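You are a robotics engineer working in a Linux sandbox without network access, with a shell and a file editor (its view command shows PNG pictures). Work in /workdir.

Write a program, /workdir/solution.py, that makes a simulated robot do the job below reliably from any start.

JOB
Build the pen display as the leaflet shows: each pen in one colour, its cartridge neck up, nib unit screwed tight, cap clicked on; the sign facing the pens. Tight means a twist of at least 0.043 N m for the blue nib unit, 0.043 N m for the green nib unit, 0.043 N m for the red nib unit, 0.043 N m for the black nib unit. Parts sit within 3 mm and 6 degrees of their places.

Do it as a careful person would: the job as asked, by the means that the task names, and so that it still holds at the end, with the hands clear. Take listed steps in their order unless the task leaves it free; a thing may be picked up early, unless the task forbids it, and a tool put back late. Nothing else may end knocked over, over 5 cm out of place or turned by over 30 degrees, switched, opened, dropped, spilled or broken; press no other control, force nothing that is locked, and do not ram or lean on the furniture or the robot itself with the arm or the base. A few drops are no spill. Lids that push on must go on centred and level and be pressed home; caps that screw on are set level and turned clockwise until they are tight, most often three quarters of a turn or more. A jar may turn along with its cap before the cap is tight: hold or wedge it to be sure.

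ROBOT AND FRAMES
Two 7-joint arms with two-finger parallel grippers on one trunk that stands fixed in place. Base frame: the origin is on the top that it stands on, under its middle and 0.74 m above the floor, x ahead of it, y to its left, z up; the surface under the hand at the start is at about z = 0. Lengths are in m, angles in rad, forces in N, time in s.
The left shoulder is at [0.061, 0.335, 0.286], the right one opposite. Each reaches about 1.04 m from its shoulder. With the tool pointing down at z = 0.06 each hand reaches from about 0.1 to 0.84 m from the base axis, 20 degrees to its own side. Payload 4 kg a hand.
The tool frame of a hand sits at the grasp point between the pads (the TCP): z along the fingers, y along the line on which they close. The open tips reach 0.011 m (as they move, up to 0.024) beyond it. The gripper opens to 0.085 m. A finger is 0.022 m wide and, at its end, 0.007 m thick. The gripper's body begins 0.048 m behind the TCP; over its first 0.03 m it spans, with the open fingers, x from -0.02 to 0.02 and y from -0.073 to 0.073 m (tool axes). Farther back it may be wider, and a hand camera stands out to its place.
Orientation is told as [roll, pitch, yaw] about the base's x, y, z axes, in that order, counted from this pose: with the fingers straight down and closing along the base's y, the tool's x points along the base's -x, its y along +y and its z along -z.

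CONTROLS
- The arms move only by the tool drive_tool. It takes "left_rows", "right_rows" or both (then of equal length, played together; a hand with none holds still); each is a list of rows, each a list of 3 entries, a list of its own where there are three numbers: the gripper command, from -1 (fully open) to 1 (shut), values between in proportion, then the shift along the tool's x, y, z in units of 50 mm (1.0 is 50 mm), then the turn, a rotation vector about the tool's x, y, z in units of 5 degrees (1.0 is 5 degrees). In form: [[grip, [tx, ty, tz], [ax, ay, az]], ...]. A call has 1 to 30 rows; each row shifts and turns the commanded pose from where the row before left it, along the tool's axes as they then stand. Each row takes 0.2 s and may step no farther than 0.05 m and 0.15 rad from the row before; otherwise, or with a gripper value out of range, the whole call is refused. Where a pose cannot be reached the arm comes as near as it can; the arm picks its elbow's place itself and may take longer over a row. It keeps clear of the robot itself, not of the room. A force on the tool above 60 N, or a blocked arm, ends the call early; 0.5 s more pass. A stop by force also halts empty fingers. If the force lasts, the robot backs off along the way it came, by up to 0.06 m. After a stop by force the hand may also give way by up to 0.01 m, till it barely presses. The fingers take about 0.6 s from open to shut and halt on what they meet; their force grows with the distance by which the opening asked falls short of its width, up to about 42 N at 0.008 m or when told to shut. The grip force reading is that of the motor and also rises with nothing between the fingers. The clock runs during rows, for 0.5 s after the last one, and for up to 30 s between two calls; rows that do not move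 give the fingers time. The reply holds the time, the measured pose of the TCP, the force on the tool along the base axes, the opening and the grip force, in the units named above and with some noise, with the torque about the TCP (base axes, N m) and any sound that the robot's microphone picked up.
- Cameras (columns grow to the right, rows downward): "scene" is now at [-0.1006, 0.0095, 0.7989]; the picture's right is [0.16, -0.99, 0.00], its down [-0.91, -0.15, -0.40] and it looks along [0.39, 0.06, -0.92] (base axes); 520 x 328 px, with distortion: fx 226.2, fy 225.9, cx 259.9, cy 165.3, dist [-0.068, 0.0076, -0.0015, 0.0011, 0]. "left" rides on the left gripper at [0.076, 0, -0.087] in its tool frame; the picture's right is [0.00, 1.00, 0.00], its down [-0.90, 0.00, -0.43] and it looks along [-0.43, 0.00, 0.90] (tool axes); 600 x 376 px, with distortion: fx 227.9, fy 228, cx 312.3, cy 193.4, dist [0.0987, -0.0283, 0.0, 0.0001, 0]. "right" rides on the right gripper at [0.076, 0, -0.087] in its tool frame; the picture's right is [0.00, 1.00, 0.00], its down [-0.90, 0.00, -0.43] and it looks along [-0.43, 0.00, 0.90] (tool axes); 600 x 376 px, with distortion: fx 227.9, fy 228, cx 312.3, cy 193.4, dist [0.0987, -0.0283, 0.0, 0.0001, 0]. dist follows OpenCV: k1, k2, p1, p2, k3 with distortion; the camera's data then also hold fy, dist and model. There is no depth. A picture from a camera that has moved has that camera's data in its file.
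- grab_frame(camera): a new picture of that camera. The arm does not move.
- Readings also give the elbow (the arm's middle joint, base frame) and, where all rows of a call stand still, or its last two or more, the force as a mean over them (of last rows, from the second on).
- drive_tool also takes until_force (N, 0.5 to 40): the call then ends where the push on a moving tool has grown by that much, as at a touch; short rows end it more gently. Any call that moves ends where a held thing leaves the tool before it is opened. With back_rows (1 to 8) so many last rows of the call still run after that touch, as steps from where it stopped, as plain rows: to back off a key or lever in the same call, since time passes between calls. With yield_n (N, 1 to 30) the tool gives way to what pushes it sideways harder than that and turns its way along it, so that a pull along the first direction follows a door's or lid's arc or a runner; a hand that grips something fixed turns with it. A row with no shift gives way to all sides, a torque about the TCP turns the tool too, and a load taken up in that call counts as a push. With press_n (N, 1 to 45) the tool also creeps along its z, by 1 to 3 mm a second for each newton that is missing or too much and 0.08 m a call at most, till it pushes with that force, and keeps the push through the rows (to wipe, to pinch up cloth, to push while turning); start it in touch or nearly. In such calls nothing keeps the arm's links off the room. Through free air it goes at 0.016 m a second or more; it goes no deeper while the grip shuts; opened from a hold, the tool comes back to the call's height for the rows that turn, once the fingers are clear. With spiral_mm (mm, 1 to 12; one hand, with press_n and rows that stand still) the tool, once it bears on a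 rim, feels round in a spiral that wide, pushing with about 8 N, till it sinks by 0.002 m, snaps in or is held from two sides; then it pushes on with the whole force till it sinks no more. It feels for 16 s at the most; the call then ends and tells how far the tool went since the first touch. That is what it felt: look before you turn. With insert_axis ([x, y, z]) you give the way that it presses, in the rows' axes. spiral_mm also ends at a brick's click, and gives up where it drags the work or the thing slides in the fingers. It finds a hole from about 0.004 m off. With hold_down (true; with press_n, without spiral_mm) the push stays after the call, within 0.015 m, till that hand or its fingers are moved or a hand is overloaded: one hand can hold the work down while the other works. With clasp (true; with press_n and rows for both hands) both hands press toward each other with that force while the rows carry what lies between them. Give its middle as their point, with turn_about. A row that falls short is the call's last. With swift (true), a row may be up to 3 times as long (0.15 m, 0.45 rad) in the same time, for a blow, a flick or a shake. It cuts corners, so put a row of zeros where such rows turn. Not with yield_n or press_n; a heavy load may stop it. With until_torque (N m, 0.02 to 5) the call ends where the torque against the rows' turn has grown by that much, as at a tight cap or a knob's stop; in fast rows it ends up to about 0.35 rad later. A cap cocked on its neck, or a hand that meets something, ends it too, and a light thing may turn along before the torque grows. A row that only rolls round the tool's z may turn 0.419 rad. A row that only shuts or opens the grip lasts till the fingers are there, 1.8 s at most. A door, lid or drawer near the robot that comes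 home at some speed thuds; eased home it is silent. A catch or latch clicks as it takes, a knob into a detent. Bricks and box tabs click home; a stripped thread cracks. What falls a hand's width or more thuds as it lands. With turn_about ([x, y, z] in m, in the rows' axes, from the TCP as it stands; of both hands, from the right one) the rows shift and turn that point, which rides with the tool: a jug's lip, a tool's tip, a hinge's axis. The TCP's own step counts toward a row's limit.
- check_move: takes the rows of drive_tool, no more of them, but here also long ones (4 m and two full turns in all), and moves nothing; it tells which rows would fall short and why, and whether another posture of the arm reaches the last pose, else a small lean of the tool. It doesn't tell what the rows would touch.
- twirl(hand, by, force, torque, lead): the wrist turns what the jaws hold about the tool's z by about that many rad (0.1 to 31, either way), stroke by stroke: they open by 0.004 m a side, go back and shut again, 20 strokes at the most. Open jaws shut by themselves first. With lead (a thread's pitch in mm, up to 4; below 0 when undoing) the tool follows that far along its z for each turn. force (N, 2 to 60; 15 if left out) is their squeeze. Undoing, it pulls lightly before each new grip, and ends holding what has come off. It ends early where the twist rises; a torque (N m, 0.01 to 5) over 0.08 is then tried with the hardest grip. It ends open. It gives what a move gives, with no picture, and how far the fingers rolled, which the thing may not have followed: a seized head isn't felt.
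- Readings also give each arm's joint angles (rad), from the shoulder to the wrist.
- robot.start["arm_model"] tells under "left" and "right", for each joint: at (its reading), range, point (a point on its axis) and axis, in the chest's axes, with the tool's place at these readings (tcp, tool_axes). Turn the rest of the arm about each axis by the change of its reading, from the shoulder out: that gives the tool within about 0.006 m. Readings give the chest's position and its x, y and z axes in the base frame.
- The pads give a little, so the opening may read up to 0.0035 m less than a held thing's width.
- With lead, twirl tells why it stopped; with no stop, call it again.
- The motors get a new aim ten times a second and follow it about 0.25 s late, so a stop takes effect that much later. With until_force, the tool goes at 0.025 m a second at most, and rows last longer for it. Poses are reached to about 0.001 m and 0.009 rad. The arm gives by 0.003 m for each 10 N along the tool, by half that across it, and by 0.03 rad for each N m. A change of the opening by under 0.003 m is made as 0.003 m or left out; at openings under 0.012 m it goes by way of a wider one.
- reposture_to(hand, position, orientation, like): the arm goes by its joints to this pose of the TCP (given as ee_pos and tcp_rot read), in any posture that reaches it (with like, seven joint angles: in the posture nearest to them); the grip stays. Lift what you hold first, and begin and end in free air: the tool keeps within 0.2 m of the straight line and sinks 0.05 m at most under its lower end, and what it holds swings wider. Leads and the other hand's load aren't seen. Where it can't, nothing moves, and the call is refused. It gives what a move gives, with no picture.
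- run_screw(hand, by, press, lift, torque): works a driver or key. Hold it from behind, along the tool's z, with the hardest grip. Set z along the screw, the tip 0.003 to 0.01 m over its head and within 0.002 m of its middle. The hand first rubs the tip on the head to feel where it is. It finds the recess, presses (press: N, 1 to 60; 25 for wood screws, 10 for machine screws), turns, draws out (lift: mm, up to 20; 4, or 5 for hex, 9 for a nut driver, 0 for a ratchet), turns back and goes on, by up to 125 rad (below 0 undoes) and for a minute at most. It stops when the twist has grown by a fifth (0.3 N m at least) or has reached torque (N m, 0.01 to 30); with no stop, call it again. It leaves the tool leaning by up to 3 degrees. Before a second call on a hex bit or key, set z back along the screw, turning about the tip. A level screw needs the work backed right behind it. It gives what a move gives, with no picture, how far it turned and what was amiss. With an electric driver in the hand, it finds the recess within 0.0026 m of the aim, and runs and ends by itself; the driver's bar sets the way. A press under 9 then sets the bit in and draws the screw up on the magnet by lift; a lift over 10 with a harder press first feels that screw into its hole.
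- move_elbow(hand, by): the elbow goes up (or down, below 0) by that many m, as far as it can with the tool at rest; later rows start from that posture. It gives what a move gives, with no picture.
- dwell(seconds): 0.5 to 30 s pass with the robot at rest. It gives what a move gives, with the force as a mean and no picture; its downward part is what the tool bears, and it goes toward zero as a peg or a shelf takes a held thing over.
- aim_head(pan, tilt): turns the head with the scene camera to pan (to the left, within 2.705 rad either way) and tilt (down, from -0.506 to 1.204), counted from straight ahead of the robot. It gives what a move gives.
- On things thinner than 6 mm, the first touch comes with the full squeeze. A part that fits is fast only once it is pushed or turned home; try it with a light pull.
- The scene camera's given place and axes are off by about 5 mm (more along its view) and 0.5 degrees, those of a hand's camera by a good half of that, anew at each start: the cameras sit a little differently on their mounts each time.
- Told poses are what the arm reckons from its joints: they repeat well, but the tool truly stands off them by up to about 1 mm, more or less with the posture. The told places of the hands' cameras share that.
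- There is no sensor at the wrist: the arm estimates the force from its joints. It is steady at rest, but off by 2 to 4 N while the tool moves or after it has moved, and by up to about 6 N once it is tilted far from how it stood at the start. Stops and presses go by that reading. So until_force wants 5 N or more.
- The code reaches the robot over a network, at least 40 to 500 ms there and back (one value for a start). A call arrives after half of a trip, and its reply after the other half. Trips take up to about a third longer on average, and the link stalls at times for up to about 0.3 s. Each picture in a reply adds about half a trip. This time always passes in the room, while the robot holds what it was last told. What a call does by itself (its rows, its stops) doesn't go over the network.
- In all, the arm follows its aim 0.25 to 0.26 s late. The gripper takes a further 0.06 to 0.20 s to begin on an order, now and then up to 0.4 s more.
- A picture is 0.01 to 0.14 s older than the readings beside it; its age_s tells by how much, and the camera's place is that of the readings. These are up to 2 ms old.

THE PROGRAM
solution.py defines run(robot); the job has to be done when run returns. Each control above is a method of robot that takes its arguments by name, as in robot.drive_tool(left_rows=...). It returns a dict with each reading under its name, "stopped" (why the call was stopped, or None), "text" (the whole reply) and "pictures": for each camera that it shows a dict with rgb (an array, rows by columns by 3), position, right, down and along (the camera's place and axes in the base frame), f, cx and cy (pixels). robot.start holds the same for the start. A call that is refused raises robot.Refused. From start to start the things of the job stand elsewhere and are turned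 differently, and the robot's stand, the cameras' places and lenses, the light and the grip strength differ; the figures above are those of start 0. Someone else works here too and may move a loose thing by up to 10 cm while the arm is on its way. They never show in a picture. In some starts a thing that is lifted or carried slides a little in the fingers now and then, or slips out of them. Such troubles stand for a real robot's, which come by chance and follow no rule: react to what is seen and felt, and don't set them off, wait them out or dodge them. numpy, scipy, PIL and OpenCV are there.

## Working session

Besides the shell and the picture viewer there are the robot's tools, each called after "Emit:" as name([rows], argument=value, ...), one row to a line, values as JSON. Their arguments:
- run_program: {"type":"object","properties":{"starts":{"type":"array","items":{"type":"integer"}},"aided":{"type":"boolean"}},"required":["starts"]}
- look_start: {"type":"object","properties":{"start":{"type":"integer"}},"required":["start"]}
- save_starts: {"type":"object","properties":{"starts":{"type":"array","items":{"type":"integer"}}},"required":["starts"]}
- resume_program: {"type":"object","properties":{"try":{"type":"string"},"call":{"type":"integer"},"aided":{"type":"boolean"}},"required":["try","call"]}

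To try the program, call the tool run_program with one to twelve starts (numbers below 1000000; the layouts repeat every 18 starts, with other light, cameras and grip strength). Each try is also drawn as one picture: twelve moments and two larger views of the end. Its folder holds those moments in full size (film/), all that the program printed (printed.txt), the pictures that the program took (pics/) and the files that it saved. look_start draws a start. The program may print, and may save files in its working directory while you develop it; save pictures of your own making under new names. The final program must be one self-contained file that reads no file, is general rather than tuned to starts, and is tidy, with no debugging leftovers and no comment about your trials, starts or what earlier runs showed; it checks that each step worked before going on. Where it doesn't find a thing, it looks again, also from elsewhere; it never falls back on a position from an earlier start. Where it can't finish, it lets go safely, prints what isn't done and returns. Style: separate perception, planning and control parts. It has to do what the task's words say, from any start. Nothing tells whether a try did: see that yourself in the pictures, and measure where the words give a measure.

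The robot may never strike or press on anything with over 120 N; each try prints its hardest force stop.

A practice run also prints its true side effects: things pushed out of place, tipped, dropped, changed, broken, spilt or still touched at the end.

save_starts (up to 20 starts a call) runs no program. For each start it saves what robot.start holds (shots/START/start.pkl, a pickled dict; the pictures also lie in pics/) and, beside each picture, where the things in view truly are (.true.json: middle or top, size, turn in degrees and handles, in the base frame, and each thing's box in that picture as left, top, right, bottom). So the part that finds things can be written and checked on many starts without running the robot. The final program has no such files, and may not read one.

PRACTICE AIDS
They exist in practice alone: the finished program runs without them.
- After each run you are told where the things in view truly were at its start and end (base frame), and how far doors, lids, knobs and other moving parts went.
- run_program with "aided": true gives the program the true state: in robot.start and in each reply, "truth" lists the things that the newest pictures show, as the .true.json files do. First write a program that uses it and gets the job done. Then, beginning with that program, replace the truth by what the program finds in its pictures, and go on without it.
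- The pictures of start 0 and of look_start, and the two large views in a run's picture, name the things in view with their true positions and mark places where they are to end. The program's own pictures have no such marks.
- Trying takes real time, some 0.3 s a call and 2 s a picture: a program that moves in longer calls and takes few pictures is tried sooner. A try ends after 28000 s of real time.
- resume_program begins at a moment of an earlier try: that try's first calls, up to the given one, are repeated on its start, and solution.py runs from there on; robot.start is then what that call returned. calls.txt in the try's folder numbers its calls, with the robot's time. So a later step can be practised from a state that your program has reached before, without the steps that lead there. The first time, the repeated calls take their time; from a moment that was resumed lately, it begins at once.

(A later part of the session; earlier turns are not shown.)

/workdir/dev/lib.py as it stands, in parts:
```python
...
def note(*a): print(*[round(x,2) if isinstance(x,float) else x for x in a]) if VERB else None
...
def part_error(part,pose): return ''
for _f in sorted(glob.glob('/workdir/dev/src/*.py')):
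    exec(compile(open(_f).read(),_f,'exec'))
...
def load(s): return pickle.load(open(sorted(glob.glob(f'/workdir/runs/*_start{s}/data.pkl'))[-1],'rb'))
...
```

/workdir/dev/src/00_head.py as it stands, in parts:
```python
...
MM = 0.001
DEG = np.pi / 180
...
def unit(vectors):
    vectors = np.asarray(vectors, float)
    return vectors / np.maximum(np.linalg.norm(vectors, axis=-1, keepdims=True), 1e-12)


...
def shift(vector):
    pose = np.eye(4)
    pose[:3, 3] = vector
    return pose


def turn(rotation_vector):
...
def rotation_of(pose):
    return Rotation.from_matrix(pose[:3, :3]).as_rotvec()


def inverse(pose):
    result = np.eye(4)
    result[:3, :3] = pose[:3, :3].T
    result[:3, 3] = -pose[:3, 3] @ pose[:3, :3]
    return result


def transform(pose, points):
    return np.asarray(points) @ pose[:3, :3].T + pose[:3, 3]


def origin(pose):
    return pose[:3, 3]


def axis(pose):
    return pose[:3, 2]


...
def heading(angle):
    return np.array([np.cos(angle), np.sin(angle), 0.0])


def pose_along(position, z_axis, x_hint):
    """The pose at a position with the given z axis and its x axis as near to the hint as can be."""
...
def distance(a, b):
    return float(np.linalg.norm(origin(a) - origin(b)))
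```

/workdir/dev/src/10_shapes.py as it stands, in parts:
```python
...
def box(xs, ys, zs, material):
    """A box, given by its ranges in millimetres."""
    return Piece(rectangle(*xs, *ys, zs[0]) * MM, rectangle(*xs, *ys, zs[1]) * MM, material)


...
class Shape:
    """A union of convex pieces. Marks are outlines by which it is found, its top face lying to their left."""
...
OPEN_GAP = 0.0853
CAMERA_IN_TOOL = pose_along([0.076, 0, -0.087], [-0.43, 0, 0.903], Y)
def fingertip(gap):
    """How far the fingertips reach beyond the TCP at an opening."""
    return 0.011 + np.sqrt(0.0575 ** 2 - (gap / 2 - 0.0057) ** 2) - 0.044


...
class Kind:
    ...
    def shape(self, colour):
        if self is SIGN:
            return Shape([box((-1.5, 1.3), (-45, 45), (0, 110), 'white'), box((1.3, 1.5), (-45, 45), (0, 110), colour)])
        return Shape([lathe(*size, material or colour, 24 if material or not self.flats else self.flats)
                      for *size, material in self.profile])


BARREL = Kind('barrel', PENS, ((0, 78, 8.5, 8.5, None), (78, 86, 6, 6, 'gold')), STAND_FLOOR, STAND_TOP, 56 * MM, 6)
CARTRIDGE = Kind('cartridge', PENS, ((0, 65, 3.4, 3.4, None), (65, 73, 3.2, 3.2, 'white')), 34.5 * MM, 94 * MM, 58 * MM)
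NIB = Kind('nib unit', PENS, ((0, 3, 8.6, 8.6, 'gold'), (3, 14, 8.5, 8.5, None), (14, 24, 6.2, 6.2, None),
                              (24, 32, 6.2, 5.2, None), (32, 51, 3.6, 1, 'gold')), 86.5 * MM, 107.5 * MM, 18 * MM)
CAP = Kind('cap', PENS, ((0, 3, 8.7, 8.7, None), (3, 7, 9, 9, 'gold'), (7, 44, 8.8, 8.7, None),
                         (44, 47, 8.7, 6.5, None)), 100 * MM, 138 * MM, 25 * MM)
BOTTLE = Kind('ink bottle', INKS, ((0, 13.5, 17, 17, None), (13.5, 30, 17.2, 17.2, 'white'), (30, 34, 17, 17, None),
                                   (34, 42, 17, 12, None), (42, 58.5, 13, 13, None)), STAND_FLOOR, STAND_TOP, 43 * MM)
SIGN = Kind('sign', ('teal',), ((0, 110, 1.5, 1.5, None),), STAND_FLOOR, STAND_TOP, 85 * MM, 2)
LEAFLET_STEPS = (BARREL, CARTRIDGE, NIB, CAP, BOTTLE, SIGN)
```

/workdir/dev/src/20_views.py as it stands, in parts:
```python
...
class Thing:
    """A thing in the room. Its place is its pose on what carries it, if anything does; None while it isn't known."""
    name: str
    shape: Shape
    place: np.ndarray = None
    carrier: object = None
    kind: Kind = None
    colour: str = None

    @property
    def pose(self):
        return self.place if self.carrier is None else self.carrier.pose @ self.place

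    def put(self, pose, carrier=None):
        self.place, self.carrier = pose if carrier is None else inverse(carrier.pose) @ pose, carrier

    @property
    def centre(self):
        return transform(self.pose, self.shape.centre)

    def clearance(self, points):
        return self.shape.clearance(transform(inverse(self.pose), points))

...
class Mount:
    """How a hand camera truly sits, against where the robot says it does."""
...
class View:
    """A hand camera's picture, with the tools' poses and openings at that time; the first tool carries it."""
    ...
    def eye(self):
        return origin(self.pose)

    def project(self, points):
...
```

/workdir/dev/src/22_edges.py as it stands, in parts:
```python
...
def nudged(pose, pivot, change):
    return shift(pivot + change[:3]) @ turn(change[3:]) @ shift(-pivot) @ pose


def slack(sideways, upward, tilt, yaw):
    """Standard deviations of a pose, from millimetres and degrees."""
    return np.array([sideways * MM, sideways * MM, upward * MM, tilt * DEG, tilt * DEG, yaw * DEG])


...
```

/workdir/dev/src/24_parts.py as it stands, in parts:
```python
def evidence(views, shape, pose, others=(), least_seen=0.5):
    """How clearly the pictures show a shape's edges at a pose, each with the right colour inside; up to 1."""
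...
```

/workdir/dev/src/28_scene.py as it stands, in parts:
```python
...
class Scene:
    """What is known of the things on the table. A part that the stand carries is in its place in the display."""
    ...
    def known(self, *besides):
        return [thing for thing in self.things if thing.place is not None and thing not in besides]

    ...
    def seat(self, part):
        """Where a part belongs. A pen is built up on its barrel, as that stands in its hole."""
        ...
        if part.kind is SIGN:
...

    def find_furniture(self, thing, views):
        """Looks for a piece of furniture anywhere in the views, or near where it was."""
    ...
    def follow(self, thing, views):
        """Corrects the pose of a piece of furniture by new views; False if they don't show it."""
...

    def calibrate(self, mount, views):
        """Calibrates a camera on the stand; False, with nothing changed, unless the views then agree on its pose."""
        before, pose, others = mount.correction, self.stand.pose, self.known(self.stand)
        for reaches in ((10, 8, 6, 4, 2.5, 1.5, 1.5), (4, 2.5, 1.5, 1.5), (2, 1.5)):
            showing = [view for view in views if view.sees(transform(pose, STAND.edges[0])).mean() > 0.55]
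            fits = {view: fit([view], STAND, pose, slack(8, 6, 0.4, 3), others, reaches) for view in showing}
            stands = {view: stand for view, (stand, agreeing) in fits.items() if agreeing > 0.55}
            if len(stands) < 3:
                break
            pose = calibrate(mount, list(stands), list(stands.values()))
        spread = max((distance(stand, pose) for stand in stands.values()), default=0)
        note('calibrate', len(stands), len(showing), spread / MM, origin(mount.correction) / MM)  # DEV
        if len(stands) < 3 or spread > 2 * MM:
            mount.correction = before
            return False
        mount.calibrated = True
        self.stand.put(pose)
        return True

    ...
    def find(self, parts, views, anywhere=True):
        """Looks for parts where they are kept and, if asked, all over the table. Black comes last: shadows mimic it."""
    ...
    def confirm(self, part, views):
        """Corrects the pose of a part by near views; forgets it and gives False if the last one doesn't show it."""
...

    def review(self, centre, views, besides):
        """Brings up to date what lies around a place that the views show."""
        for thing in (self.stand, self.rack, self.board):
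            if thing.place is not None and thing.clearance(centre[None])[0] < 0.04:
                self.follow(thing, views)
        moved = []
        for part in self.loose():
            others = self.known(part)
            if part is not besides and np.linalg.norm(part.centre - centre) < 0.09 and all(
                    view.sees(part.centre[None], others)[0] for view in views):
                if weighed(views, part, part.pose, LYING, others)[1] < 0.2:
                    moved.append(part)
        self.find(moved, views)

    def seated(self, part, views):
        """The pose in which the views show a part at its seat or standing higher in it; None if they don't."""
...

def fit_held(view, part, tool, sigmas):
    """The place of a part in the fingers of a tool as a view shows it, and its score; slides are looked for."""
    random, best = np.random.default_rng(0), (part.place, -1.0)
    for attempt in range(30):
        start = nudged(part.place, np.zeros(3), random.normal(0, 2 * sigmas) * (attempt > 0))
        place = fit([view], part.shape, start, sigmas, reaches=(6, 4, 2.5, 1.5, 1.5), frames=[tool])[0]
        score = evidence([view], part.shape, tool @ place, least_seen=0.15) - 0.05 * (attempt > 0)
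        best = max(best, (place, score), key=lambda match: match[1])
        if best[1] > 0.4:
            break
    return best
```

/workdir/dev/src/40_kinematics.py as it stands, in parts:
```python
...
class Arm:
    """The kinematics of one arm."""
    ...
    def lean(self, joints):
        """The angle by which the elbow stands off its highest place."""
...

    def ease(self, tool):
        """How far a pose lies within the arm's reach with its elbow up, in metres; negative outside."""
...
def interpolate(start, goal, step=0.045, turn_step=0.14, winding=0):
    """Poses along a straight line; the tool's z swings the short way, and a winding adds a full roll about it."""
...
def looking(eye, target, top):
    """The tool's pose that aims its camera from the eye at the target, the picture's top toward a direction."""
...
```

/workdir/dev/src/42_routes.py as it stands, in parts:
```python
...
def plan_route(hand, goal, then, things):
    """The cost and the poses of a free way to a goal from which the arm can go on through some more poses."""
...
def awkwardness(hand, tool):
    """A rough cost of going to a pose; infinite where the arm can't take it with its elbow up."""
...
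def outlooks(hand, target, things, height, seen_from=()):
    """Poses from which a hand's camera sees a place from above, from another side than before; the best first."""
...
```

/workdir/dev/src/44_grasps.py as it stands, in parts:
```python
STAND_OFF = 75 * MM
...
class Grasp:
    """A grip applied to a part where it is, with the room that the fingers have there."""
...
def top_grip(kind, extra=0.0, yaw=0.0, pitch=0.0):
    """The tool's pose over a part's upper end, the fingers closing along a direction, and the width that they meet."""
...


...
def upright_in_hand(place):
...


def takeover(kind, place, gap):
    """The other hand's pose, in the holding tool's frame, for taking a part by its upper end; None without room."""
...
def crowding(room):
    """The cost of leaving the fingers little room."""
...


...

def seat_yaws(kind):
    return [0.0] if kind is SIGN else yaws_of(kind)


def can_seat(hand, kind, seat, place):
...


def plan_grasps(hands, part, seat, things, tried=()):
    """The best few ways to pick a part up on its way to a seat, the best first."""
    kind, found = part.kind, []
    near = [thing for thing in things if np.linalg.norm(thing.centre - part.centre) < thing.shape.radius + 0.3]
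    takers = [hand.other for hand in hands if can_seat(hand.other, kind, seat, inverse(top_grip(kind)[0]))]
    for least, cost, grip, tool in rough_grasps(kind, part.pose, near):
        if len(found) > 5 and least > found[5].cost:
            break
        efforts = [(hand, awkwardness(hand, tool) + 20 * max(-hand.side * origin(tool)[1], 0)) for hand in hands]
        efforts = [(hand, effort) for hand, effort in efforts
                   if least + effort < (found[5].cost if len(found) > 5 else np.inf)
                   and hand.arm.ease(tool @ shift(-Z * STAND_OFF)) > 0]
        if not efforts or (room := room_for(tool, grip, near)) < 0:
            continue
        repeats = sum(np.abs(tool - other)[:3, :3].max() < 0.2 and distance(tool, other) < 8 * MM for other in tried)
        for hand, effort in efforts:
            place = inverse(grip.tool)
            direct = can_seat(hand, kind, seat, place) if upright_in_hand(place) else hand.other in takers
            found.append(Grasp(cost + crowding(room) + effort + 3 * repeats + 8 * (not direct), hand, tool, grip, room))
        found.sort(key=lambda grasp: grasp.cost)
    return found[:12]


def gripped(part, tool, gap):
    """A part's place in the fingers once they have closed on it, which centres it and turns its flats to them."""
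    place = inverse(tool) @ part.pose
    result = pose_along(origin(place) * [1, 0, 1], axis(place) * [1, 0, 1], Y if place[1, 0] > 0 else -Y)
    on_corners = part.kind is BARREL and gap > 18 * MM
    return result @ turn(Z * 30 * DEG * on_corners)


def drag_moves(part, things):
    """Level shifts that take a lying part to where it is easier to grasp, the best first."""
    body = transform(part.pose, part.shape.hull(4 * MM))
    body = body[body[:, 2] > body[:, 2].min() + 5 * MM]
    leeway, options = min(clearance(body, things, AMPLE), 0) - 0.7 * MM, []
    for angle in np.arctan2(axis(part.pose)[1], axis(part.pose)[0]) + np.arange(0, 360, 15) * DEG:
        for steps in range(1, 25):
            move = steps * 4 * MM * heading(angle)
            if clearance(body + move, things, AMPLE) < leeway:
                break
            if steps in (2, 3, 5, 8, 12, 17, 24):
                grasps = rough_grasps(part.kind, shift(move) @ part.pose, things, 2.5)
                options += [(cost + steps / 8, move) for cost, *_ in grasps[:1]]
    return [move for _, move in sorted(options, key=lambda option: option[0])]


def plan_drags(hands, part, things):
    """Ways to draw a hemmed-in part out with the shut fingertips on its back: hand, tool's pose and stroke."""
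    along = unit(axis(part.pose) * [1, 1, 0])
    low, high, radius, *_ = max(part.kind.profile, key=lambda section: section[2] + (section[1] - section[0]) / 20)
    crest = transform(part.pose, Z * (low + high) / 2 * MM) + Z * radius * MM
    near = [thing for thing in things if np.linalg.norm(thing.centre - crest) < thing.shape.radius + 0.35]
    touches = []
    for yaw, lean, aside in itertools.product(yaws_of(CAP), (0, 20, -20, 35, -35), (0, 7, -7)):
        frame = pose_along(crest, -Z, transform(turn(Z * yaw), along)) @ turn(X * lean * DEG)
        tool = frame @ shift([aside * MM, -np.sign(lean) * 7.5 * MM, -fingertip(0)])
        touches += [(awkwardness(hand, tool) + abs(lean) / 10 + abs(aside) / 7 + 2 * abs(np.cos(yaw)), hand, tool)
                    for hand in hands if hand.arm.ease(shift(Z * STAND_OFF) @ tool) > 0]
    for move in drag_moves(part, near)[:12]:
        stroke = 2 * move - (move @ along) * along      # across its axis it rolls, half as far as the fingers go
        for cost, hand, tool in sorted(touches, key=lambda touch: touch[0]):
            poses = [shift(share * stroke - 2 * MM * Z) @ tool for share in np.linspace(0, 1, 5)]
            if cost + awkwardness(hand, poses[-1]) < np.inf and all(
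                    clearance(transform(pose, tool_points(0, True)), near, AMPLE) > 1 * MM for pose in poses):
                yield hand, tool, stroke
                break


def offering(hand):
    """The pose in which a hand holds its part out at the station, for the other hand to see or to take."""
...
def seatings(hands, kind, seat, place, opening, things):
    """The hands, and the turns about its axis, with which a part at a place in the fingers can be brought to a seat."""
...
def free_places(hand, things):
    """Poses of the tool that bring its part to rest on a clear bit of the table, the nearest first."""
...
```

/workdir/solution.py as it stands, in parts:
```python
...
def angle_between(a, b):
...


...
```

```bash
cd /workdir; cat > dev/src/50_control.py <<'E'


# ======================================================================================================
# Control
# ======================================================================================================

TOOL_DOWN = np.diag([-1.0, 1, -1])
EMPTY_GAP = 1.2 * MM
ELBOW_UP = [0, 0.3, 0, 1.7, 0, 1.1, 0]


class Setback(Exception):
    """A step didn't work out. What is known is up to date, and the work can be taken up again from there."""


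class Hand:
    """One arm with its gripper and camera: its readings and its elementary moves."""

    def __init__(self, robot, readings, name):
        self.robot, self.readings, self.name = robot, readings, name
        self.side = 1 if name == 'left' else -1
        self.arm = Arm(readings['arm_model'][name], np.array(readings['chest position']))
        self.home = pose_along([0.33, self.side * 0.3, 0.36], -Z, X)
        self.parking = pose_along([0.27, self.side * 0.56, 0.36], -Z, heading(self.side * 30 * DEG))
        self.mount, self.command, self.held, self.other, self.heard = Mount(), -1.0, None, None, ''

    @property
    def pose(self):
        pose = shift(self.readings[self.name + '_ee_pos'])
        pose[:3, :3] = Rotation.from_euler('xyz', self.readings[self.name + '_tcp_rot']).as_matrix() @ TOOL_DOWN
        return pose

    @property
    def joints(self):
        return np.array(self.readings[self.name + '_joint angles'])

    @property
    def gap(self):
        return float(np.clip(self.readings[self.name + '_finger_gap'], 0, OPEN_GAP))

    def call(self, control, **arguments):
        """Calls the robot, and notices if a part has left either hand meanwhile."""
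        reply = getattr(self.robot, control)(**arguments)
        self.readings.update(reply)
        self.heard += str(reply.get('heard', ''))
        note_reply(self, control, reply)  # DEV
        for hand in (self, self.other):
            if hand.held and hand.gap < EMPTY_GAP:
                part, hand.held = hand.held, None
                part.put(None)
                raise Setback(f'the {part.name} slipped out of the fingers')
        return reply

    def drive(self, rows, **options):
        return self.call('drive_tool', **{self.name + '_rows': rows}, **options)

    def move(self, poses, **options):
        """Drives through the poses; gives the reason if the move was stopped on the way."""
        for first in range(0, len(poses), 30):
            chunk = poses[first:first + 30]
            previous = poses[first - 1] if first else self.pose
            steps = [inverse(a) @ b for a, b in zip([previous] + chunk, chunk)]
            rows = [[self.command, (origin(s) / 0.05).tolist(), (rotation_of(s) / (5 * DEG)).tolist()] for s in steps]
            stopped = self.drive(rows, **options)['stopped']
            if stopped:
                return stopped
        return None

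    def line(self, goal, step=0.03, **options):
        return self.move(interpolate(self.pose, goal, step), **options)

    def off(self, goal):
        """How far the tool stands off a pose, a degree counting as a millimetre."""
        return max(distance(self.pose, goal), np.linalg.norm(rotation_of(inverse(goal) @ self.pose)) / DEG * MM)

    def settle(self, goal):
        """Goes straight to a pose nearby and works off the error that is left."""
        for _ in range(4):
            if self.off(goal) > 0.3 * MM and self.line(goal, 0.02, **({} if self.off(goal) < 0.005 else GUARD)):
                raise Setback(f'the {self.name} hand met something')
        if self.off(goal) > 3 * MM:
            raise Setback(f'the {self.name} hand fell short')

    def feel(self, goal, force=6):
        """Goes slowly toward a pose; True if it touched something on the way."""
        return bool(self.line(goal, 2.5 * MM, until_force=force))

    def rise(self, height):
        self.line(shift(Z * height) @ self.pose, 0.02)

    def withdraw(self, length=STAND_OFF):
        self.line(self.pose @ shift(-Z * length), 0.02)

    def wait(self, rows, **options):
        return self.drive([[self.command, [0, 0, 0], [0, 0, 0]]] * rows, **options)

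    def open(self, gap):
        """Lets go of whatever the hand holds and sets its opening; at zero it grips."""
        self.held, command = None, float(np.clip(1 - 2 * gap / OPEN_GAP, -1, 1))
        if command != self.command:
            self.command = command
            self.wait(1)

    def view(self):
        self.call('dwell', seconds=0.5)
        picture = self.robot.grab_frame(camera=self.name)['pictures'][self.name]
        return View(picture, self.mount, [(hand.pose, hand.gap) for hand in (self, self.other)])

    def travel(self, goal, things, then=()):
        """Goes to a pose on a way that is free of the things; False if there is none."""
        route = plan_route(self, goal, list(then), things)
        if route is None:
            return False
        if self.move(route[1]) or self.off(goal) > 10 * MM:
            self.go_home()
            raise Setback(f'the {self.name} arm did not get where it was sent')
        if self.arm.lean(self.joints) > 0.5:
            self.call('move_elbow', hand=self.name, by=0.3)
        return True

    def go_home(self):
        """Brings the arm back to its usual posture by its joints, high over the table."""
        self.rise(max(0.3 - origin(self.pose)[2], 0.02))
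        orientation = Rotation.from_matrix(self.home[:3, :3] @ TOOL_DOWN).as_euler('xyz')
        try:
            self.call('reposture_to', hand=self.name, position=origin(self.home).tolist(),
                      orientation=orientation.tolist(), like=ELBOW_UP)
        except self.robot.Refused:
            self.line(pose_along(origin(self.home), -Z, self.pose[:3, 0] + 0.1 * X))
E
sed -i 's/^ELBOW_UP = .*/&\nGUARD = {"until_force": 12}/' dev/src/50_control.py
cat > dev/src/52_eyes.py <<'E'


UNSEEN = Thing('whatever stands on the table', Shape([box((0, 800), (-800, 800), (0, 115), 'grey')]), np.eye(4))
OVERVIEW = {'left': ((0.34, 0.4), (0.34, 0.2), (0.34, 0.2), (0.3, 0), (0.3, 0)),
            'right': ((0.3, -0.45), (0.3, -0.25), (0.46, -0.45), (0.34, -0.25), (0.3, -0.05), (0.3, -0.05))}
SWEEP = ((0.3, -0.2), (0.3, -0.45), (0.3, 0.05), (0.3, 0.3), (0.45, -0.1), (0.15, -0.1), (0.35, 0.5))
IN_FINGERS = np.array([3 * MM, 0.5 * MM, 3 * MM, 0.4 * DEG, 8 * DEG, 0.5 * DEG])
ACROSS_FINGERS = np.array([0.5 * MM, 2 * MM, 2 * MM, 1 * DEG, 0.5 * DEG, 0.5 * DEG])


class Lookout:
    """Moves the hands about the table and looks through their cameras, to keep the scene up to date."""

    def __init__(self, robot):
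        readings = dict(robot.start)
        self.hands = self.left, self.right = [Hand(robot, readings, name) for name in ('left', 'right')]
        self.left.other, self.right.other = self.right, self.left
        self.scene = Scene()

    def reach(self, hand, goal, then=()):
        unseen = [UNSEEN] if self.scene.part(SIGN, 'teal').last_seen is None else []
        return hand.travel(goal, self.scene.known(hand.held) + unseen, then)

    def park(self, hand):
        """Takes a hand out of the other's way."""
        if distance(hand.pose, hand.parking) > 0.03 and not self.reach(hand, hand.parking):
            hand.withdraw(0.05)
            if not self.reach(hand, hand.parking):
                hand.go_home()
                self.reach(hand, hand.parking)
        if not hand.held:
            hand.open(OPEN_GAP)

    def look(self, hand, targets, height, seen_from=()):
        """Views of places from a height above them, each from another side; those out of reach are left out."""
        self.park(hand.other)
        views, sides = [], list(seen_from)
        for target in targets:
            target = np.r_[target, 0][:3]
            options = outlooks(hand, target, self.scene.known(hand.held), height, [target + side for side in sides[-3:]])
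            if any(self.reach(hand, tool) for tool in options[:16]):
                views.append(hand.view())
                sides.append(views[-1].eye - target)
        return views

    def nearest_hand(self, place):
        """The empty hand that can best look at a place."""
        return min(self.hands, key=lambda hand: bool(hand.held) - hand.side * place[1] + 0.2 * distance(hand.pose, shift(
            np.r_[place[:2], 0.2])))

    def survey(self):
        """Finds the furniture, calibrates both cameras on the stand and finds the parts."""
        scene, views = self.scene, []
        for hand in self.hands:
            hand.line(shift([0.38, origin(hand.pose)[1], 0.36]) @ shift(-origin(hand.pose)) @ hand.pose, 0.045)
        for hand in self.hands:
            views += self.look(hand, OVERVIEW[hand.name], 0.34)
        if not all([scene.find_furniture(thing, views) for thing in scene.furniture[:2]]):
            raise Setback('the stand and the leaflet were not both seen')
        for hand in (self.right, self.left):
            for _ in range(3):
                close = self.look(hand, [scene.stand.centre] * 4, 0.23)
                scene.find_furniture(scene.stand, close[-2:])
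                if scene.calibrate(hand.mount, close):
                    break
            views += close
        for thing in scene.furniture[1:]:
            scene.find_furniture(thing, views)
        if scene.rack.place is None or scene.board.place is None:
            raise Setback('the rack and the peg board were not both seen')
        views += self.look(self.left, [scene.rack.centre] * 3, 0.23)
        scene.follow(scene.rack, views[-3:])
        scene.find([part for part in scene.parts if part.kind in (BARREL, CARTRIDGE, SIGN)], views, anywhere=False)
        around = [(0.11, 0.07), (0.11, -0.07), (0, -0.09), (-0.11, -0.07), (-0.11, 0.07), (0, 0.09)]
        close = self.look(self.right, transform(scene.board.pose, np.c_[around, np.zeros(6)]), 0.21)
        for thing in (scene.stand, scene.board, scene.tray):
            if thing.place is not None:
                scene.follow(thing, close)
        scene.find([part for part in scene.parts if part.place is None], views + close)

    def recover_stand(self):
        """Looks for the stand after it wasn't seen where it had been."""
        stand = self.scene.stand
        self.scene.follow(stand, self.look(self.nearest_hand(stand.centre), [stand.centre] * 2, 0.3))

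    def search(self, part):
        """Looks for a part where it was last seen, then all over the table."""
        places = [] if part.last_seen is None else [part.last_seen[:2]]
        for place in places + sorted(SWEEP, key=lambda place: np.linalg.norm(place - places[0]) if places else 0):
            hand = self.nearest_hand(place)
            self.park(hand)
            views = self.look(hand, np.add(place, [(0, 0), (0, 0.04), (0, -0.04), (0, 0)]), 0.23)
            self.scene.review(np.r_[place, 0], views, part, 0.15)
            self.scene.find([other for other in self.scene.parts if other.place is None], views)
            if part.place is not None:
                return
        raise Setback(f'the {part.name} was not found')

    def inspect(self, hand):
        """Measures with the other camera how a part sits upright in a hand.

        It is seen across the fingers and along them; the second view, in which the fingers centre it, shows by how
        much the two arms disagree.
        """
        part, viewer, station = hand.held, hand.other, offering(hand)
        self.park(viewer)
        if not self.reach(hand, station):
            raise Setback(f'the {part.name} could not be held out')
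        target, toward = transform(part.pose, Z * part.kind.top_grip / 2), unit([0, -hand.side, 1])
        eyes = [target + toward * (part.shape.high[1] + away) for away in (0.16, 0.18, 0.21)]
        if not any(self.reach(viewer, looking(eye, target, top)) for eye in eyes for top in (X, X + Z)):
            raise Setback(f'the {part.name} could not be looked at')
        first, tool = viewer.view(), hand.pose
        place, score = fit_held([first], [tool], part, IN_FINGERS)
        note('inspect', part.name, score, place_change(part.place, place))  # DEV
        if score < FAINT:
            raise Setback(f'the {part.name} was not made out in the fingers')
        part.place = place
        if self.reach(hand, station @ turn(Z * np.sign(station[:3, 1] @ toward) * -90 * DEG)):
            seen, score = fit_held([viewer.view()], [hand.pose], part, ACROSS_FINGERS)
            if score > FAINT:
                disagreement = hand.pose @ seen @ inverse(centred(seen)) @ inverse(hand.pose)
                place = fit_held([first], [disagreement @ tool], part, IN_FINGERS)[0]
            note('inspect2', score, place_change(centred(seen), seen), place_change(part.place, place))  # DEV
        part.place = centred(place)
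E
cat > dev/src/54_skills.py <<'E'


HOVER = 30 * MM
HOME_WITHIN = 11 * MM
TIGHT = 0.1
THREAD_LEAD_MM, THREAD_TURNS = 2, 3


class Worker(Lookout):
    """The skills of the two hands."""

    def __init__(self, robot):
        super().__init__(robot)
        self.tried = {part: [] for part in self.scene.parts}

    def grasps(self, part, hands=None):
        return plan_grasps(hands or self.hands, part, self.scene.seat(part), self.scene.known(part), self.tried[part])

    def approach(self, hand, part, stand_offs):
        """Goes to the first of some poses in front of a part that can be reached, and looks at the part afresh."""
        views = []
        self.park(hand.other)
        if not part.carrier:
            side = origin(stand_offs[0][0] @ CAMERA_IN_TOOL) - part.centre
            views += self.look(hand, [part.centre], 0.17, [side])
        if not any(self.reach(hand, outer, [inner]) for outer, inner in stand_offs):
            self.tried[part] += [inner for _, inner in stand_offs[:3]]
            raise Setback(f'there was no way to the {part.name}')
        views.append(hand.view())
        self.scene.review(part.centre, views, part)
        if not self.scene.confirm(part, views):
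            raise Setback(f'the {part.name} was not where it had been seen')

    def come_near(self, hand, outer, inner):
        """Goes to a pose in front of a part, unless the hand is about there already; False if there is no way."""
        return hand.off(outer) < 12 * MM and hand.arm.follow(hand.joints, interpolate(hand.pose, inner)) or self.reach(
            hand, outer, [inner])

    def pick(self, part):
        """Picks a part up, or else makes room around it."""
        grasps = self.grasps(part)
        if self.hemmed_in(part, grasps):
            return self.draw_out(part)
        hand = grasps[0].hand
        hand.open(min(hand.gap, OPEN_GAP) if origin(hand.pose)[2] < 0.15 and hand.gap < 0.04 else grasps[0].grip.opening)
        self.approach(hand, part, [(grasp.tool @ shift(-Z * STAND_OFF), grasp.tool) for grasp in grasps
                                   if grasp.hand is hand])
        grasps = self.grasps(part, [hand])
        if self.hemmed_in(part, grasps):
            return self.draw_out(part)
        for grasp in grasps:
            if self.come_near(hand, grasp.tool @ shift(-Z * STAND_OFF), grasp.tool):
                return self.take(part, grasp)
        raise Setback(f'there was no way to the {part.name}')

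    def hemmed_in(self, part, grasps):
        lying = axis(part.pose)[2] < 0.5 and part.kind is not SIGN
        if not grasps and not lying:
            raise Setback(f'no grasp was found for the {part.name}')
        cramped = not grasps or grasps[0].room < 1.5 * MM and len(self.tried[part]) % 3 < 2
        return lying and cramped and (not grasps or any(plan_drags(self.hands, part, self.scene.known(part))))

    def take(self, part, grasp):
        hand, tool, grip = grasp.hand, grasp.tool, grasp.grip
        note('take', part.name, hand.name, grasp.cost, grasp.room / MM, grip.cost, grip.opening / MM)  # DEV
        self.tried[part].append(tool)
        hand.open(grip.opening)
        hand.settle(tool @ shift(-Z * 35 * MM))
        if hand.feel(tool, 8) and distance(hand.pose, tool) > 2 * MM:
            hand.withdraw()
            raise Setback(f'the fingers met something on the way to the {part.name}')
        hand.open(0)
        note('shut', hand.gap / MM, grip.width / MM, origin(inverse(tool) @ hand.pose) / MM)  # DEV
        if not max(grip.width - 5.7 * MM, EMPTY_GAP) < hand.gap < grip.width + 5.7 * MM:
            hand.open(grip.opening)
            hand.withdraw()
            raise Setback(f'the fingers did not close on the {part.name}')
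        standing = axis(part.pose)[2] > 0.9
        part.put(hand.pose @ gripped(inverse(hand.pose) @ part.pose, part.kind, hand.gap), hand)
        hand.held = part
        if standing:
            hand.rise(0.09)
        else:
            hand.withdraw(0.09)

    def draw_out(self, part):
        """Draws a part that lies against something into the open, with the shut fingertips on its back."""
        drags = list(itertools.islice(plan_drags(self.hands, part, self.scene.known(part)), 4))
        if not drags:
            raise Setback(f'the {part.name} is hemmed in')
        hand = drags[0][0]
        self.approach(hand, part, [(shift(Z * STAND_OFF) @ tool, tool) for drawer, tool, _ in drags if drawer is hand])
        hand.open(0)
        for _, tool, stroke in plan_drags([hand], part, self.scene.known(part)):
            if self.come_near(hand, shift(Z * STAND_OFF) @ tool, tool):
                self.tried[part].append(tool)
                hand.settle(shift(Z * 8 * MM) @ tool)
                touched = hand.line(shift(-Z * 5 * MM) @ tool, 1 * MM, until_force=5)
                note('drag', part.name, hand.name, stroke / MM, (origin(hand.pose) - origin(tool)) / MM)  # DEV
                if touched and origin(hand.pose)[2] < origin(tool)[2] + 3 * MM:
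                    hand.line(shift(stroke) @ hand.pose, 3 * MM, until_force=20)
                hand.rise(STAND_OFF)
                part.put(shift(stroke / 3) @ part.pose)
                self.scene.confirm(part, self.look(hand, [part.centre] * 2, 0.17))
                return
        raise Setback(f'there was no way to the {part.name}')

    def hand_over(self, giver):
        """Passes a part that is held from the side to the other hand, which takes it by its upper end."""
        part, taker = giver.held, giver.other
        self.park(taker)
        if not self.reach(giver, offering(giver)):
            raise Setback(f'the {part.name} could not be held out')
        views = [giver.view()]
        part.place = fit_held(views, [giver.pose], part, IN_FINGERS)[0]
        width = top_grip(part.kind)[1]
        taker.open(width + 14 * MM)
        for _ in range(2):
            if (relative := takeover(part.kind, part.place, giver.gap)) is None:
                return
            tools = sorted((giver.pose @ relative @ turn(Z * roll) for roll in (0, np.pi)),
                           key=lambda tool: awkwardness(taker, tool))
            tool = next((tool for tool in tools if self.come_near(taker, tool @ shift(-Z * 0.065), tool)), None)
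            if tool is None:
                raise Setback(f'the {taker.name} hand could not get to the {part.name}')
            if len(views) == 1:
                views.append(taker.view())
                place, score = fit_held(views, [giver.pose] * 2, part, IN_FINGERS + [0, 0.5 * MM, 0, 0, 0, 0])
                note('handover', part.name, score, place_change(part.place, place))  # DEV
                part.place = place
        taker.settle(tool @ shift(-Z * 0.04))
        if taker.feel(tool, 8) and distance(taker.pose, tool) > 5 * MM:
            taker.withdraw()
            raise Setback(f'the {taker.name} hand met something on the way to the {part.name}')
        taker.open(0)
        note('shut', taker.gap / MM, width / MM, origin(inverse(tool) @ taker.pose) / MM)  # DEV
        if not width - 4 * MM < taker.gap < width + 5.7 * MM:
            taker.open(width + 14 * MM)
            taker.withdraw()
            raise Setback(f'the {taker.name} hand did not get hold of the {part.name}')
        part.put(taker.pose @ gripped(inverse(taker.pose) @ part.pose, part.kind, taker.gap), taker)
        giver.held, taker.held = None, part
        giver.open(giver.gap + 25 * MM)
        giver.withdraw()

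    def set_down(self, hand):
        """Puts what a hand holds down on a free bit of the table."""
        part = hand.held
        self.park(hand.other)
        for tool in free_places(hand, self.scene.known(part)):
            if self.reach(hand, shift(Z * STAND_OFF) @ tool, [tool]):
                hand.line(shift(Z * 15 * MM) @ tool)
                hand.feel(shift(-Z * 4 * MM) @ tool)
                part.put(part.pose)
                hand.open(hand.gap + 14 * MM)
                hand.withdraw()
                return
        raise Setback(f'there was no free place for the {part.name}')

    def hover(self, hands, part, place, opening):
        """Brings a hand over a seat as if it held the part at a place in its fingers, and looks at the seat afresh.

        Gives the hand, its view, and the pose in which it would have the part at the seat.
        """
        scene, kind = self.scene, part.kind
        above = shift(Z * (kind.entry - kind.seat + HOVER))
        for hand, yaw in seatings(hands, kind, scene.seat(part), place, opening, scene.known(part)):
            self.park(hand.other)
            tool = scene.seat(part) @ turn(Z * yaw) @ inverse(place)
            if self.reach(hand, above @ tool, [tool]):
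                view = hand.view()
                if not scene.follow(scene.stand, [view]):
                    self.recover_stand()
                    raise Setback('the stand was not where it had been seen')
                if kind in (CARTRIDGE, NIB, CAP):
                    scene.follow_barrel(part.colour, view)
                fresh = scene.seat(part) @ turn(Z * yaw) @ inverse(place)
                note('hover', hand.name, (origin(fresh) - origin(tool)) / MM)  # DEV
                if distance(fresh, tool) > 10 * MM:
                    raise Setback('the stand had been moved')
                return hand, view, fresh
        raise Setback(f'there was no way to the place of the {part.name}')

    def set_in(self, hand):
        """Lowers the part that a hand holds upright into its seat and lets go of it."""
        part, scene = hand.held, self.scene
        self.inspect(hand)
        _, view, tool = self.hover([hand], part, part.place, hand.gap + 12 * MM)
        place, score = fit_held([view], [hand.pose], part, IN_FINGERS)
        slid = np.abs(view.project(origin(hand.pose @ place)) - view.project(origin(part.pose))).max()
        note('own view', score, slid, place_change(part.place, place))  # DEV
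        if score > FAINT and slid > 2.5:
            part.place = centred(place)
            raise Setback(f'the {part.name} has slid in the fingers')
        entry = shift(Z * (part.kind.entry - part.kind.seat + 4 * MM)) @ tool
        hand.settle(entry)
        hand.feel(shift(-Z * 3 * MM) @ tool)
        note('lowered', part.name, (origin(hand.pose) - origin(tool)) / MM)  # DEV
        if origin(hand.pose)[2] - origin(tool)[2] > HOME_WITHIN:
            hand.wait(2, press_n=8, spiral_mm=3, insert_axis=(-hand.pose[2, :3]).tolist())
            note('spiral', (origin(hand.pose) - origin(tool)) / MM, hand.readings['text'][:300])  # DEV
        if origin(hand.pose)[2] - origin(tool)[2] > HOME_WITHIN:
            hand.rise(origin(entry)[2] - origin(hand.pose)[2] + HOVER)
            raise Setback(f'the {part.name} did not go in')
        part.put(shift(Z * 6 * MM * (part.kind is NIB)) @ tool @ part.place, scene.stand)
        hand.open(hand.gap + 12 * MM)
        hand.withdraw()

    def screw(self, nib):
        """Screws a nib unit that sits on its barrel tight."""
        grip, width = top_grip(NIB)
        hand, view, tool = self.hover(self.hands, nib, inverse(grip), width + 12 * MM)
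        hand.open(width + 12 * MM)
        height = origin(nib.pose)[2] - origin(self.scene.seat(nib))[2]
        hand.settle(shift(Z * (height + 25 * MM)) @ tool)
        if hand.feel(shift(Z * height) @ tool, 8):
            hand.withdraw()
            raise Setback(f'the fingers met something on the way to the {nib.name}')
        nib.put(self.scene.seat(nib), self.scene.stand)
        stops = 0
        for angle in (2 * np.pi * THREAD_TURNS + 3, 3, 3, 3, 3):
            reply = hand.call('twirl', hand=hand.name, by=angle, force=20, torque=TIGHT, lead=THREAD_LEAD_MM)
            note('twirl', reply['fingers rolled'], reply['stopped'], hand.gap / MM, (origin(hand.pose) - origin(tool)) / MM)  # DEV
            stops = stops + 1 if 'twist' in (reply['stopped'] or '') and (not stops or reply['fingers rolled'] < 0.5) else 0
            if stops == 2:
                break
        hand.command = 1 - 2 * hand.gap / OPEN_GAP
        hand.withdraw()
        if stops < 2:
            raise Setback(f'the {nib.name} did not come tight')

    def press(self, part):
        """Presses a part home with the shut fingertips; a cap until it clicks."""
        place = inverse(pose_along(Z * (part.kind.length + fingertip(0)), -Z, Y))
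        hand, _, tool = self.hover(self.hands, part, place, 0)
        hand.open(0)
        hand.settle(shift(Z * (origin(part.pose)[2] - origin(self.scene.seat(part))[2] + 10 * MM)) @ tool)
        hand.heard = ''
        hand.feel(shift(-Z * 4 * MM) @ tool)
        for force in (15, 25, 35, 45) if part.kind is CAP else (15,):
            if 'snap' not in hand.heard and origin(hand.pose)[2] > origin(tool)[2] - 4 * MM:
                hand.wait(8, press_n=force)
                note('press', force, hand.heard, (origin(hand.pose) - origin(tool)) / MM)  # DEV
        hand.rise(STAND_OFF)
        part.put(self.scene.seat(part), self.scene.stand)
        return 'snap' in hand.heard
E
cat > dev/src/60_job.py <<'E'


# ======================================================================================================
# The job
# ======================================================================================================

PATIENCE = 14


class Job:
    """Works through the leaflet's steps in their order, and checks each before the next."""

    def __init__(self, robot):
        self.worker = Worker(robot)
        self.scene = self.worker.scene
        self.fastened, self.done = set(), set()
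        self.effort = dict.fromkeys(self.scene.parts, 0)

    def advance(self, part):
        """Takes the next step toward having a part in its place."""
        worker, hand = self.worker, part.carrier
        if part.place is None:
            worker.search(part)
        elif part.carrier is self.scene.stand:
            if part.kind is NIB:
                worker.screw(part)
            elif not worker.press(part) and part.kind is CAP:
                raise Setback(f'the {part.name} did not click')
            self.fastened.add(part)
        elif hand not in worker.hands:
            worker.pick(part)
        elif upright_in_hand(part.place) and can_seat(hand, part.kind, self.scene.seat(part), part.place):
            hand.heard = ''
            worker.set_in(hand)
            if part.kind not in (NIB, CAP) or 'snap' in hand.heard:
                self.fastened.add(part)
        elif not upright_in_hand(part.place) and takeover(part.kind, part.place, hand.gap) is not None:
            worker.hand_over(hand)
        else:
            worker.set_down(hand)

    def urgency(self, part):
        """A part in hand or on the stand comes first, then the one that is easiest to grasp."""
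        if part.place is None:
            return 30 + 3 * self.effort[part]
        if part.carrier is self.scene.stand or part.carrier in self.worker.hands:
            return -1
        return min((grasp.cost for grasp in self.worker.grasps(part)), default=25) + 3 * max(self.effort[part] - 2, 0)

    def check(self, parts):
        """Looks at a step's parts in the display from several sides."""
        scene = self.scene
        middle = np.mean([transform(scene.seat(part), part.kind.length * Z) for part in parts], axis=0)
        views = self.worker.look(self.worker.nearest_hand(middle), [middle] * 3, 0.19)
        if not scene.follow(scene.stand, views):
            self.worker.recover_stand()
            raise Setback('the stand was not where it had been seen')
        for part in parts:
            pose = scene.seated(part, views)
            if pose is not None and distance(pose, scene.seat(part)) < (1.5 if part.kind is NIB else 2.5) * MM:
                self.done.add(part)
            else:
                self.fastened.discard(part)
                part.put(pose, scene.stand if pose is not None else None)

    def complete(self, kind):
        """Carries out one step of the leaflet; False if a part's patience has run out."""
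        parts = [part for part in self.scene.parts if part.kind is kind]
        while not self.done.issuperset(parts):
            checkpoint(self)  # DEV
            left = [part for part in parts if part not in self.fastened]
            part = min(left, key=self.urgency) if left else min(parts, key=self.effort.get)
            self.effort[part] += 1
            if self.effort[part] > PATIENCE:
                return False
            try:
                note('==', part.name if left else 'check', self.effort[part])  # DEV
                self.advance(part) if left else self.check(parts)
            except Setback as setback:
                print(f'Setback: {setback}.')
        return True

    def carry_out(self):
        for _ in range(3):
            try:
                if resumed(self): break  # DEV
                self.worker.survey()
                break
            except Setback as setback:
                print(f'Setback: {setback}.')
        else:
            return
        for kind in LEAFLET_STEPS:
            if not self.complete(kind):
                return

    def wind_up(self):
        """Puts down whatever is still held, takes the hands clear and tells what isn't done."""
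        for hand in sorted(self.worker.hands, key=lambda hand: not hand.held):
            for _ in range(3):
                try:
                    if hand.held:
                        self.worker.set_down(hand)
                    self.worker.park(hand)
                    break
                except Setback as setback:
                    print(f'Setback: {setback}.')
        missing = [part.name for part in self.scene.parts if part not in self.done]
        print('Not done: ' + ', '.join(missing) + '.' if missing else 'The display is built.')


def run(robot):
    robot = watched(robot)  # DEV
    job = Job(robot)
    try:
        job.carry_out()
    except robot.Refused as refusal:
        print(f'The robot refused a call: {refusal}')
    job.wind_up()
E
python - <<'E'
p='/workdir/dev/src/20_views.py'; s=open(p).read()
s=s.replace('''    colour: str = None

    @property
    def pose(self):''','''    colour: str = None
    last_seen: np.ndarray = None

    @property
    def pose(self):''')
s=s.replace('''    def put(self, pose, carrier=None):
        self.place, self.carrier = pose if carrier is None else inverse(carrier.pose) @ pose, carrier
''','''    def put(self, pose, carrier=None):
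        if pose is not None or self.place is not None:
            self.last_seen = transform(self.pose if pose is None else pose, self.shape.centre)
        self.place, self.carrier = pose if carrier is None else inverse(carrier.pose) @ pose, carrier
''')
open(p,'w').write(s)
p='/workdir/dev/src/44_grasps.py'; s=open(p).read()
a=s.index('def gripped'); b=s.index('def drag_moves')
s=s[:a]+'''def gripped(place, kind, gap):
    """A part's place in the fingers once they have closed on it. A barrel may have been caught by its corners."""
    return centred(place) @ turn(Z * 30 * DEG * (kind is BARREL and gap > 18 * MM))


'''+s[b:]
s=s.replace("touches += [(awkwardness(hand, tool) + abs(lean) / 10 + abs(aside) / 7 + 2 * abs(np.cos(yaw)), hand, tool)","touches += [(effort(hand, tool) + abs(lean) / 10 + abs(aside) / 7 + 2 * abs(np.cos(yaw)), hand, tool)")
s=s.replace('''        efforts = [(hand, awkwardness(hand, tool) + 20 * max(-hand.side * origin(tool)[1], 0)) for hand in hands]
        efforts = [(hand, effort) for hand, effort in efforts
                   if least + effort < (found[5].cost if len(found) > 5 else np.inf)
                   and hand.arm.ease(tool @ shift(-Z * STAND_OFF)) > 0]
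        if not efforts or''','''        able = [hand for hand in hands if least + effort(hand, tool) < (found[5].cost if len(found) > 5 else np.inf)
                and hand.arm.ease(tool @ shift(-Z * STAND_OFF)) > 0]
        if not able or''')
s=s.replace('''        for hand, effort in efforts:
''','''        for hand in able:
''')
s=s.replace('''            found.append(Grasp(cost + crowding(room) + effort + 3 * repeats + 8 * (not direct), hand, tool, grip, room))
''','''            total = cost + crowding(room) + effort(hand, tool) + 3 * repeats + 8 * (not direct)
            found.append(Grasp(total, hand, tool, grip, room))
''')
s=s.replace('''def seat_yaws''','''def effort(hand, tool):
    """The cost of working at a pose with a hand, which should keep to its own side."""
    return awkwardness(hand, tool) + 20 * max(-hand.side * origin(tool)[1], 0)


def seat_yaws''')
open(p,'w').write(s)
p='/workdir/dev/src/28_scene.py'; s=open(p).read()
a=s.index('def fit_held')
s=s[:a]+'''def centred(place):
    """A place in the fingers as their grip makes it: midway between them, with the part's flats turned to them."""
    quarter = Y if abs(place[1, 0]) > 0.7 else np.cross(Y, axis(place)) * np.sign(place[1, 1])
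    return pose_along(origin(place) * [1, 0, 1], axis(place) * [1, 0, 1], quarter * np.sign(quarter @ place[:3, 0]))


def fit_held(views, tools, part, sigmas):
    """A part's place in the fingers, from views and the tool's pose in each, and its score; slides are looked for."""
    random, best = np.random.default_rng(0), (part.place, -1.0)
    for attempt in range(30):
        start = nudged(part.place, np.zeros(3), random.normal(0, 2 * sigmas) * (attempt > 0))
        place = fit(views, part.shape, start, sigmas, reaches=(6, 4, 2.5, 1.5, 1.5), frames=tools)[0]
        score = np.mean([evidence([view], part.shape, tool @ place, least_seen=0.15) for view, tool in zip(views, tools)])
        best = max(best, (place, score - 0.05 * (attempt > 0)), key=lambda match: match[1])
        if best[1] > 0.4:
            break
    return best
'''
s=s.replace("    def review(self, centre, views, besides):","    def review(self, centre, views, besides, radius=0.09):")
s=s.replace("thing.clearance(centre[None])[0] < 0.04:","thing.clearance(centre[None])[0] < radius / 2:")
s=s.replace("np.linalg.norm(part.centre - centre) < 0.09 and","np.linalg.norm(part.centre - centre) < radius and")
s=s.replace('''    def calibrate(self, mount, views):''','''    def follow_barrel(self, colour, view):
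        """Corrects how a barrel stands in its hole."""
        barrel = self.part(BARREL, colour)
        pose, agreeing = fit([view], barrel.shape, barrel.pose, slack(0.5, 0.2, 0.4, 1), self.known(barrel), (2, 1.5, 1.5))
        note('barrel', agreeing, (transform(pose, 0.086 * Z) - transform(barrel.pose, 0.086 * Z)) / MM)  # DEV
        if agreeing > 0.5:
            barrel.put(pose, self.stand)

    def calibrate(self, mount, views):''')
open(p,'w').write(s)
E
head -30 runs/008_start0/calls.txt; tail -5 runs/012_start13/calls.txt
```

```text
1 16.0 s reposture_to
2 18.7 s reposture_to
3 20.2 s drive_tool
4 20.4 s grab_frame
5 21.4 s drive_tool
6 22.1 s drive_tool
7 22.9 s drive_tool
8 23.6 s drive_tool
9 24.4 s drive_tool
10 25.1 s drive_tool
11 25.9 s drive_tool
12 27.0 s drive_tool
13 27.1 s grab_frame
14 28.5 s drive_tool
15 29.6 s drive_tool
16 29.6 s grab_frame
17 31.4 s drive_tool
18 32.3 s drive_tool
19 32.3 s grab_frame
20 33.1 s drive_tool
21 33.9 s drive_tool
22 34.6 s drive_tool
23 35.4 s drive_tool
24 36.1 s drive_tool
25 36.2 s grab_frame
26 40.1 s drive_tool
27 40.1 s grab_frame
28 57.3 s drive_tool
29 57.4 s grab_frame
30 58.8 s drive_tool
86 210.5 s grab_frame
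87 211.6 s drive_tool
88 211.9 s grab_frame
89 213.1 s drive_tool
90 213.4 s grab_frame
```

```bash
cd /workdir; python - <<'E'
p='/workdir/dev/src/28_scene.py'; s=open(p).read()
a=s.index('def centred'); b=s.index('def fit_held')
s=s[:a]+'''def centred(place):
    """A place in the fingers as their grip makes it: midway between them."""
    return pose_along(origin(place) * [1, 0, 1], axis(place) * [1, 0, 1], place[:3, 0])


'''+s[b:]
open(p,'w').write(s)
p='/workdir/dev/src/44_grasps.py'; s=open(p).read()
s=s.replace('''    """A part's place in the fingers once they have closed on it. A barrel may have been caught by its corners."""
    return centred(place) @ turn(Z * 30 * DEG * (kind is BARREL and gap > 18 * MM))
''','''    """A part's place once the fingers have closed and turned its flats, or else a barrel's corners, to them."""
    place = centred(pose_along(origin(place), axis(place), Y if place[1, 0] > 0 else -Y))
    return place @ turn(Z * 30 * DEG * (kind is BARREL and gap > 18 * MM))
''')
open(p,'w').write(s)
E
cat > dev/prelude.py <<'E'

# ---------------------------------------------------------------- development hooks
import pickle, time, os, traceback
np.set_printoptions(suppress=True, precision=2, linewidth=200)
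cv2.setNumThreads(1)
LOG = open('log.txt', 'w'); DEVS = dict(calls=0, t=0.0, truth={}, views=[], states={}, job=None, t0=time.time())
KN = {BARREL: 'pen barrel', CARTRIDGE: 'ink cartridge', NIB: 'nib unit', CAP: 'pen cap', BOTTLE: 'ink bottle'}
def note(*a):
    LOG.write(f"{DEVS['calls']:4d} {DEVS['t']:6.1f} " + ' '.join(f'{x:.2f}' if isinstance(x, float) else str(x) for x in a) + '\n'); LOG.flush()
_print = print
def print(*a):
    note('PRINT', *a); _print(f"[{DEVS['calls']}]", *a)
def tname(p): return 'pen sign' if p.kind is SIGN else p.colour + ' ' + KN[p.kind]
def part_error(part, pose):
    t = DEVS['truth'].get(tname(part)); c = transform(pose, part.shape.centre)
    return f'at {c * 1000} tilt {angle_between(axis(pose), Z) / DEG:.0f}' + (f" err {(c - t['centre']) * 1000} tt {t['tilt']}" if t else '')
def place_change(a, b):
    return f'd{(origin(b) - origin(a)) / MM} r{rotation_of(b @ inverse(a)) / DEG}'
def note_reply(hand, control, reply):
    extra = [l for l in reply['text'].split('\n') if 'heard' in l or 'out of reach' in l]
    st = reply['stopped']
    if extra or control in ('reposture_to', 'move_elbow') or (st and 'as much as was asked' not in st and 'twist' not in st):
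        note('  !', hand.name, control, (st or '')[:160], [e[:100] for e in extra])
def snapshot(job):
    sc = job.scene
    return dict(things={t.name: (t.place, getattr(t.carrier, 'name', None), t.last_seen) for t in sc.things},
                hands={h.name: (h.mount.correction, h.mount.calibrated, h.command, h.held and h.held.name) for h in job.worker.hands},
                fastened=[p.name for p in job.fastened], done=[p.name for p in job.done], truth=dict(DEVS['truth']))
def restore(job, st):
    by = {t.name: t for t in job.scene.things}; by.update({h.name: h for h in job.worker.hands})
    for n, (place, carrier, seen) in st['things'].items():
        by[n].place, by[n].carrier, by[n].last_seen = place, by.get(carrier), seen
    for n, (c, cal, cmd, held) in st['hands'].items():
        h = by[n]; h.mount.correction, h.mount.calibrated, h.command, h.held = c, cal, cmd, by.get(held)
    job.fastened = {by[n] for n in st['fastened']}; job.done = {by[n] for n in st['done']}; DEVS['truth'].update(st['truth'])
def dump():
    pickle.dump({k: DEVS[k] for k in ('views', 'states', 'model')}, open('state.pkl', 'wb'))
def checkpoint(job):
    DEVS['states'][DEVS['calls']] = snapshot(job); dump()
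    if STOP and STOP(job): raise SystemExit
def resumed(job):
    DEVS['job'] = job
    if RESUME:
        restore(job, pickle.load(open(RESUME[0], 'rb'))['states'][RESUME[1]]); DEVS['calls'] = RESUME[1]
    return bool(RESUME)
class watched:
    def __init__(self, robot):
        self.robot, self.start, self.Refused = robot, dict(robot.start), robot.Refused
        if RESUME:
            m = pickle.load(open(RESUME[0], 'rb'))['model']
            for k in m: self.start.setdefault(k, m[k])
        DEVS['model'] = {k: v for k, v in self.start.items() if k not in ('pictures', 'truth')}
    def __getattr__(self, name):
        def call(**k):
            r = getattr(self.robot, name)(**k); DEVS['calls'] += 1; DEVS['t'] = r.get('time_s', DEVS['t'])
            for t in r.get('truth', ()): DEVS['truth'][t['name']] = t
            if name == 'grab_frame':
                job = DEVS['job']; pic = {a: b for a, b in r['pictures'][k['camera']].items() if a != 'rgb'}
                DEVS['views'].append((DEVS['calls'], k['camera'], pic, {h.name: (h.pose, h.gap, h.joints) for h in job.worker.hands}, snapshot(job)))
            return r
        return call
_run = run
def run(robot):
    try: _run(robot)
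    except SystemExit: pass
    except Exception: note(traceback.format_exc()); raise
    finally: dump(); note('real', time.time() - DEVS['t0'], 'cpu', time.process_time())
E
cat > dev/build.py <<'E'
"""build.py final | dev [run call] [--stop expr]"""
import glob,sys
src=''.join(open(f).read() for f in sorted(glob.glob('/workdir/dev/src/*.py')))
a=sys.argv[1:]
if a[0]=='final':
    out=''.join(l for l in src.splitlines(True) if not l.rstrip().endswith('# DEV'))
else:
    stop='None'
    if '--stop' in a: i=a.index('--stop'); stop='lambda job: '+a[i+1]; a=a[:i]
    res=(glob.glob(f'/workdir/runs/{a[1]}*')[0]+'/state.pkl',int(a[2])) if len(a)>1 else None
    out=src+f'\nRESUME={res!r}\nSTOP={stop}\n'+open('/workdir/dev/prelude.py').read()
compile(out,'solution.py','exec'); open('/workdir/solution.py','w').write(out); print(len(out.splitlines()),'lines')
E
df -h /workdir | tail -1; python dev/build.py dev --stop "len(job.fastened)>=2"; python -m pyflakes solution.py 2>&1 | head; ls runs/012_start13/pics | head -5
```

```text
/dev/vda        252G  2.3G   79G   3% /
2157 lines
python3.13: No module named pyflakes
000_left.json
000_left.png
000_right.json
000_right.png
000_scene.json
```

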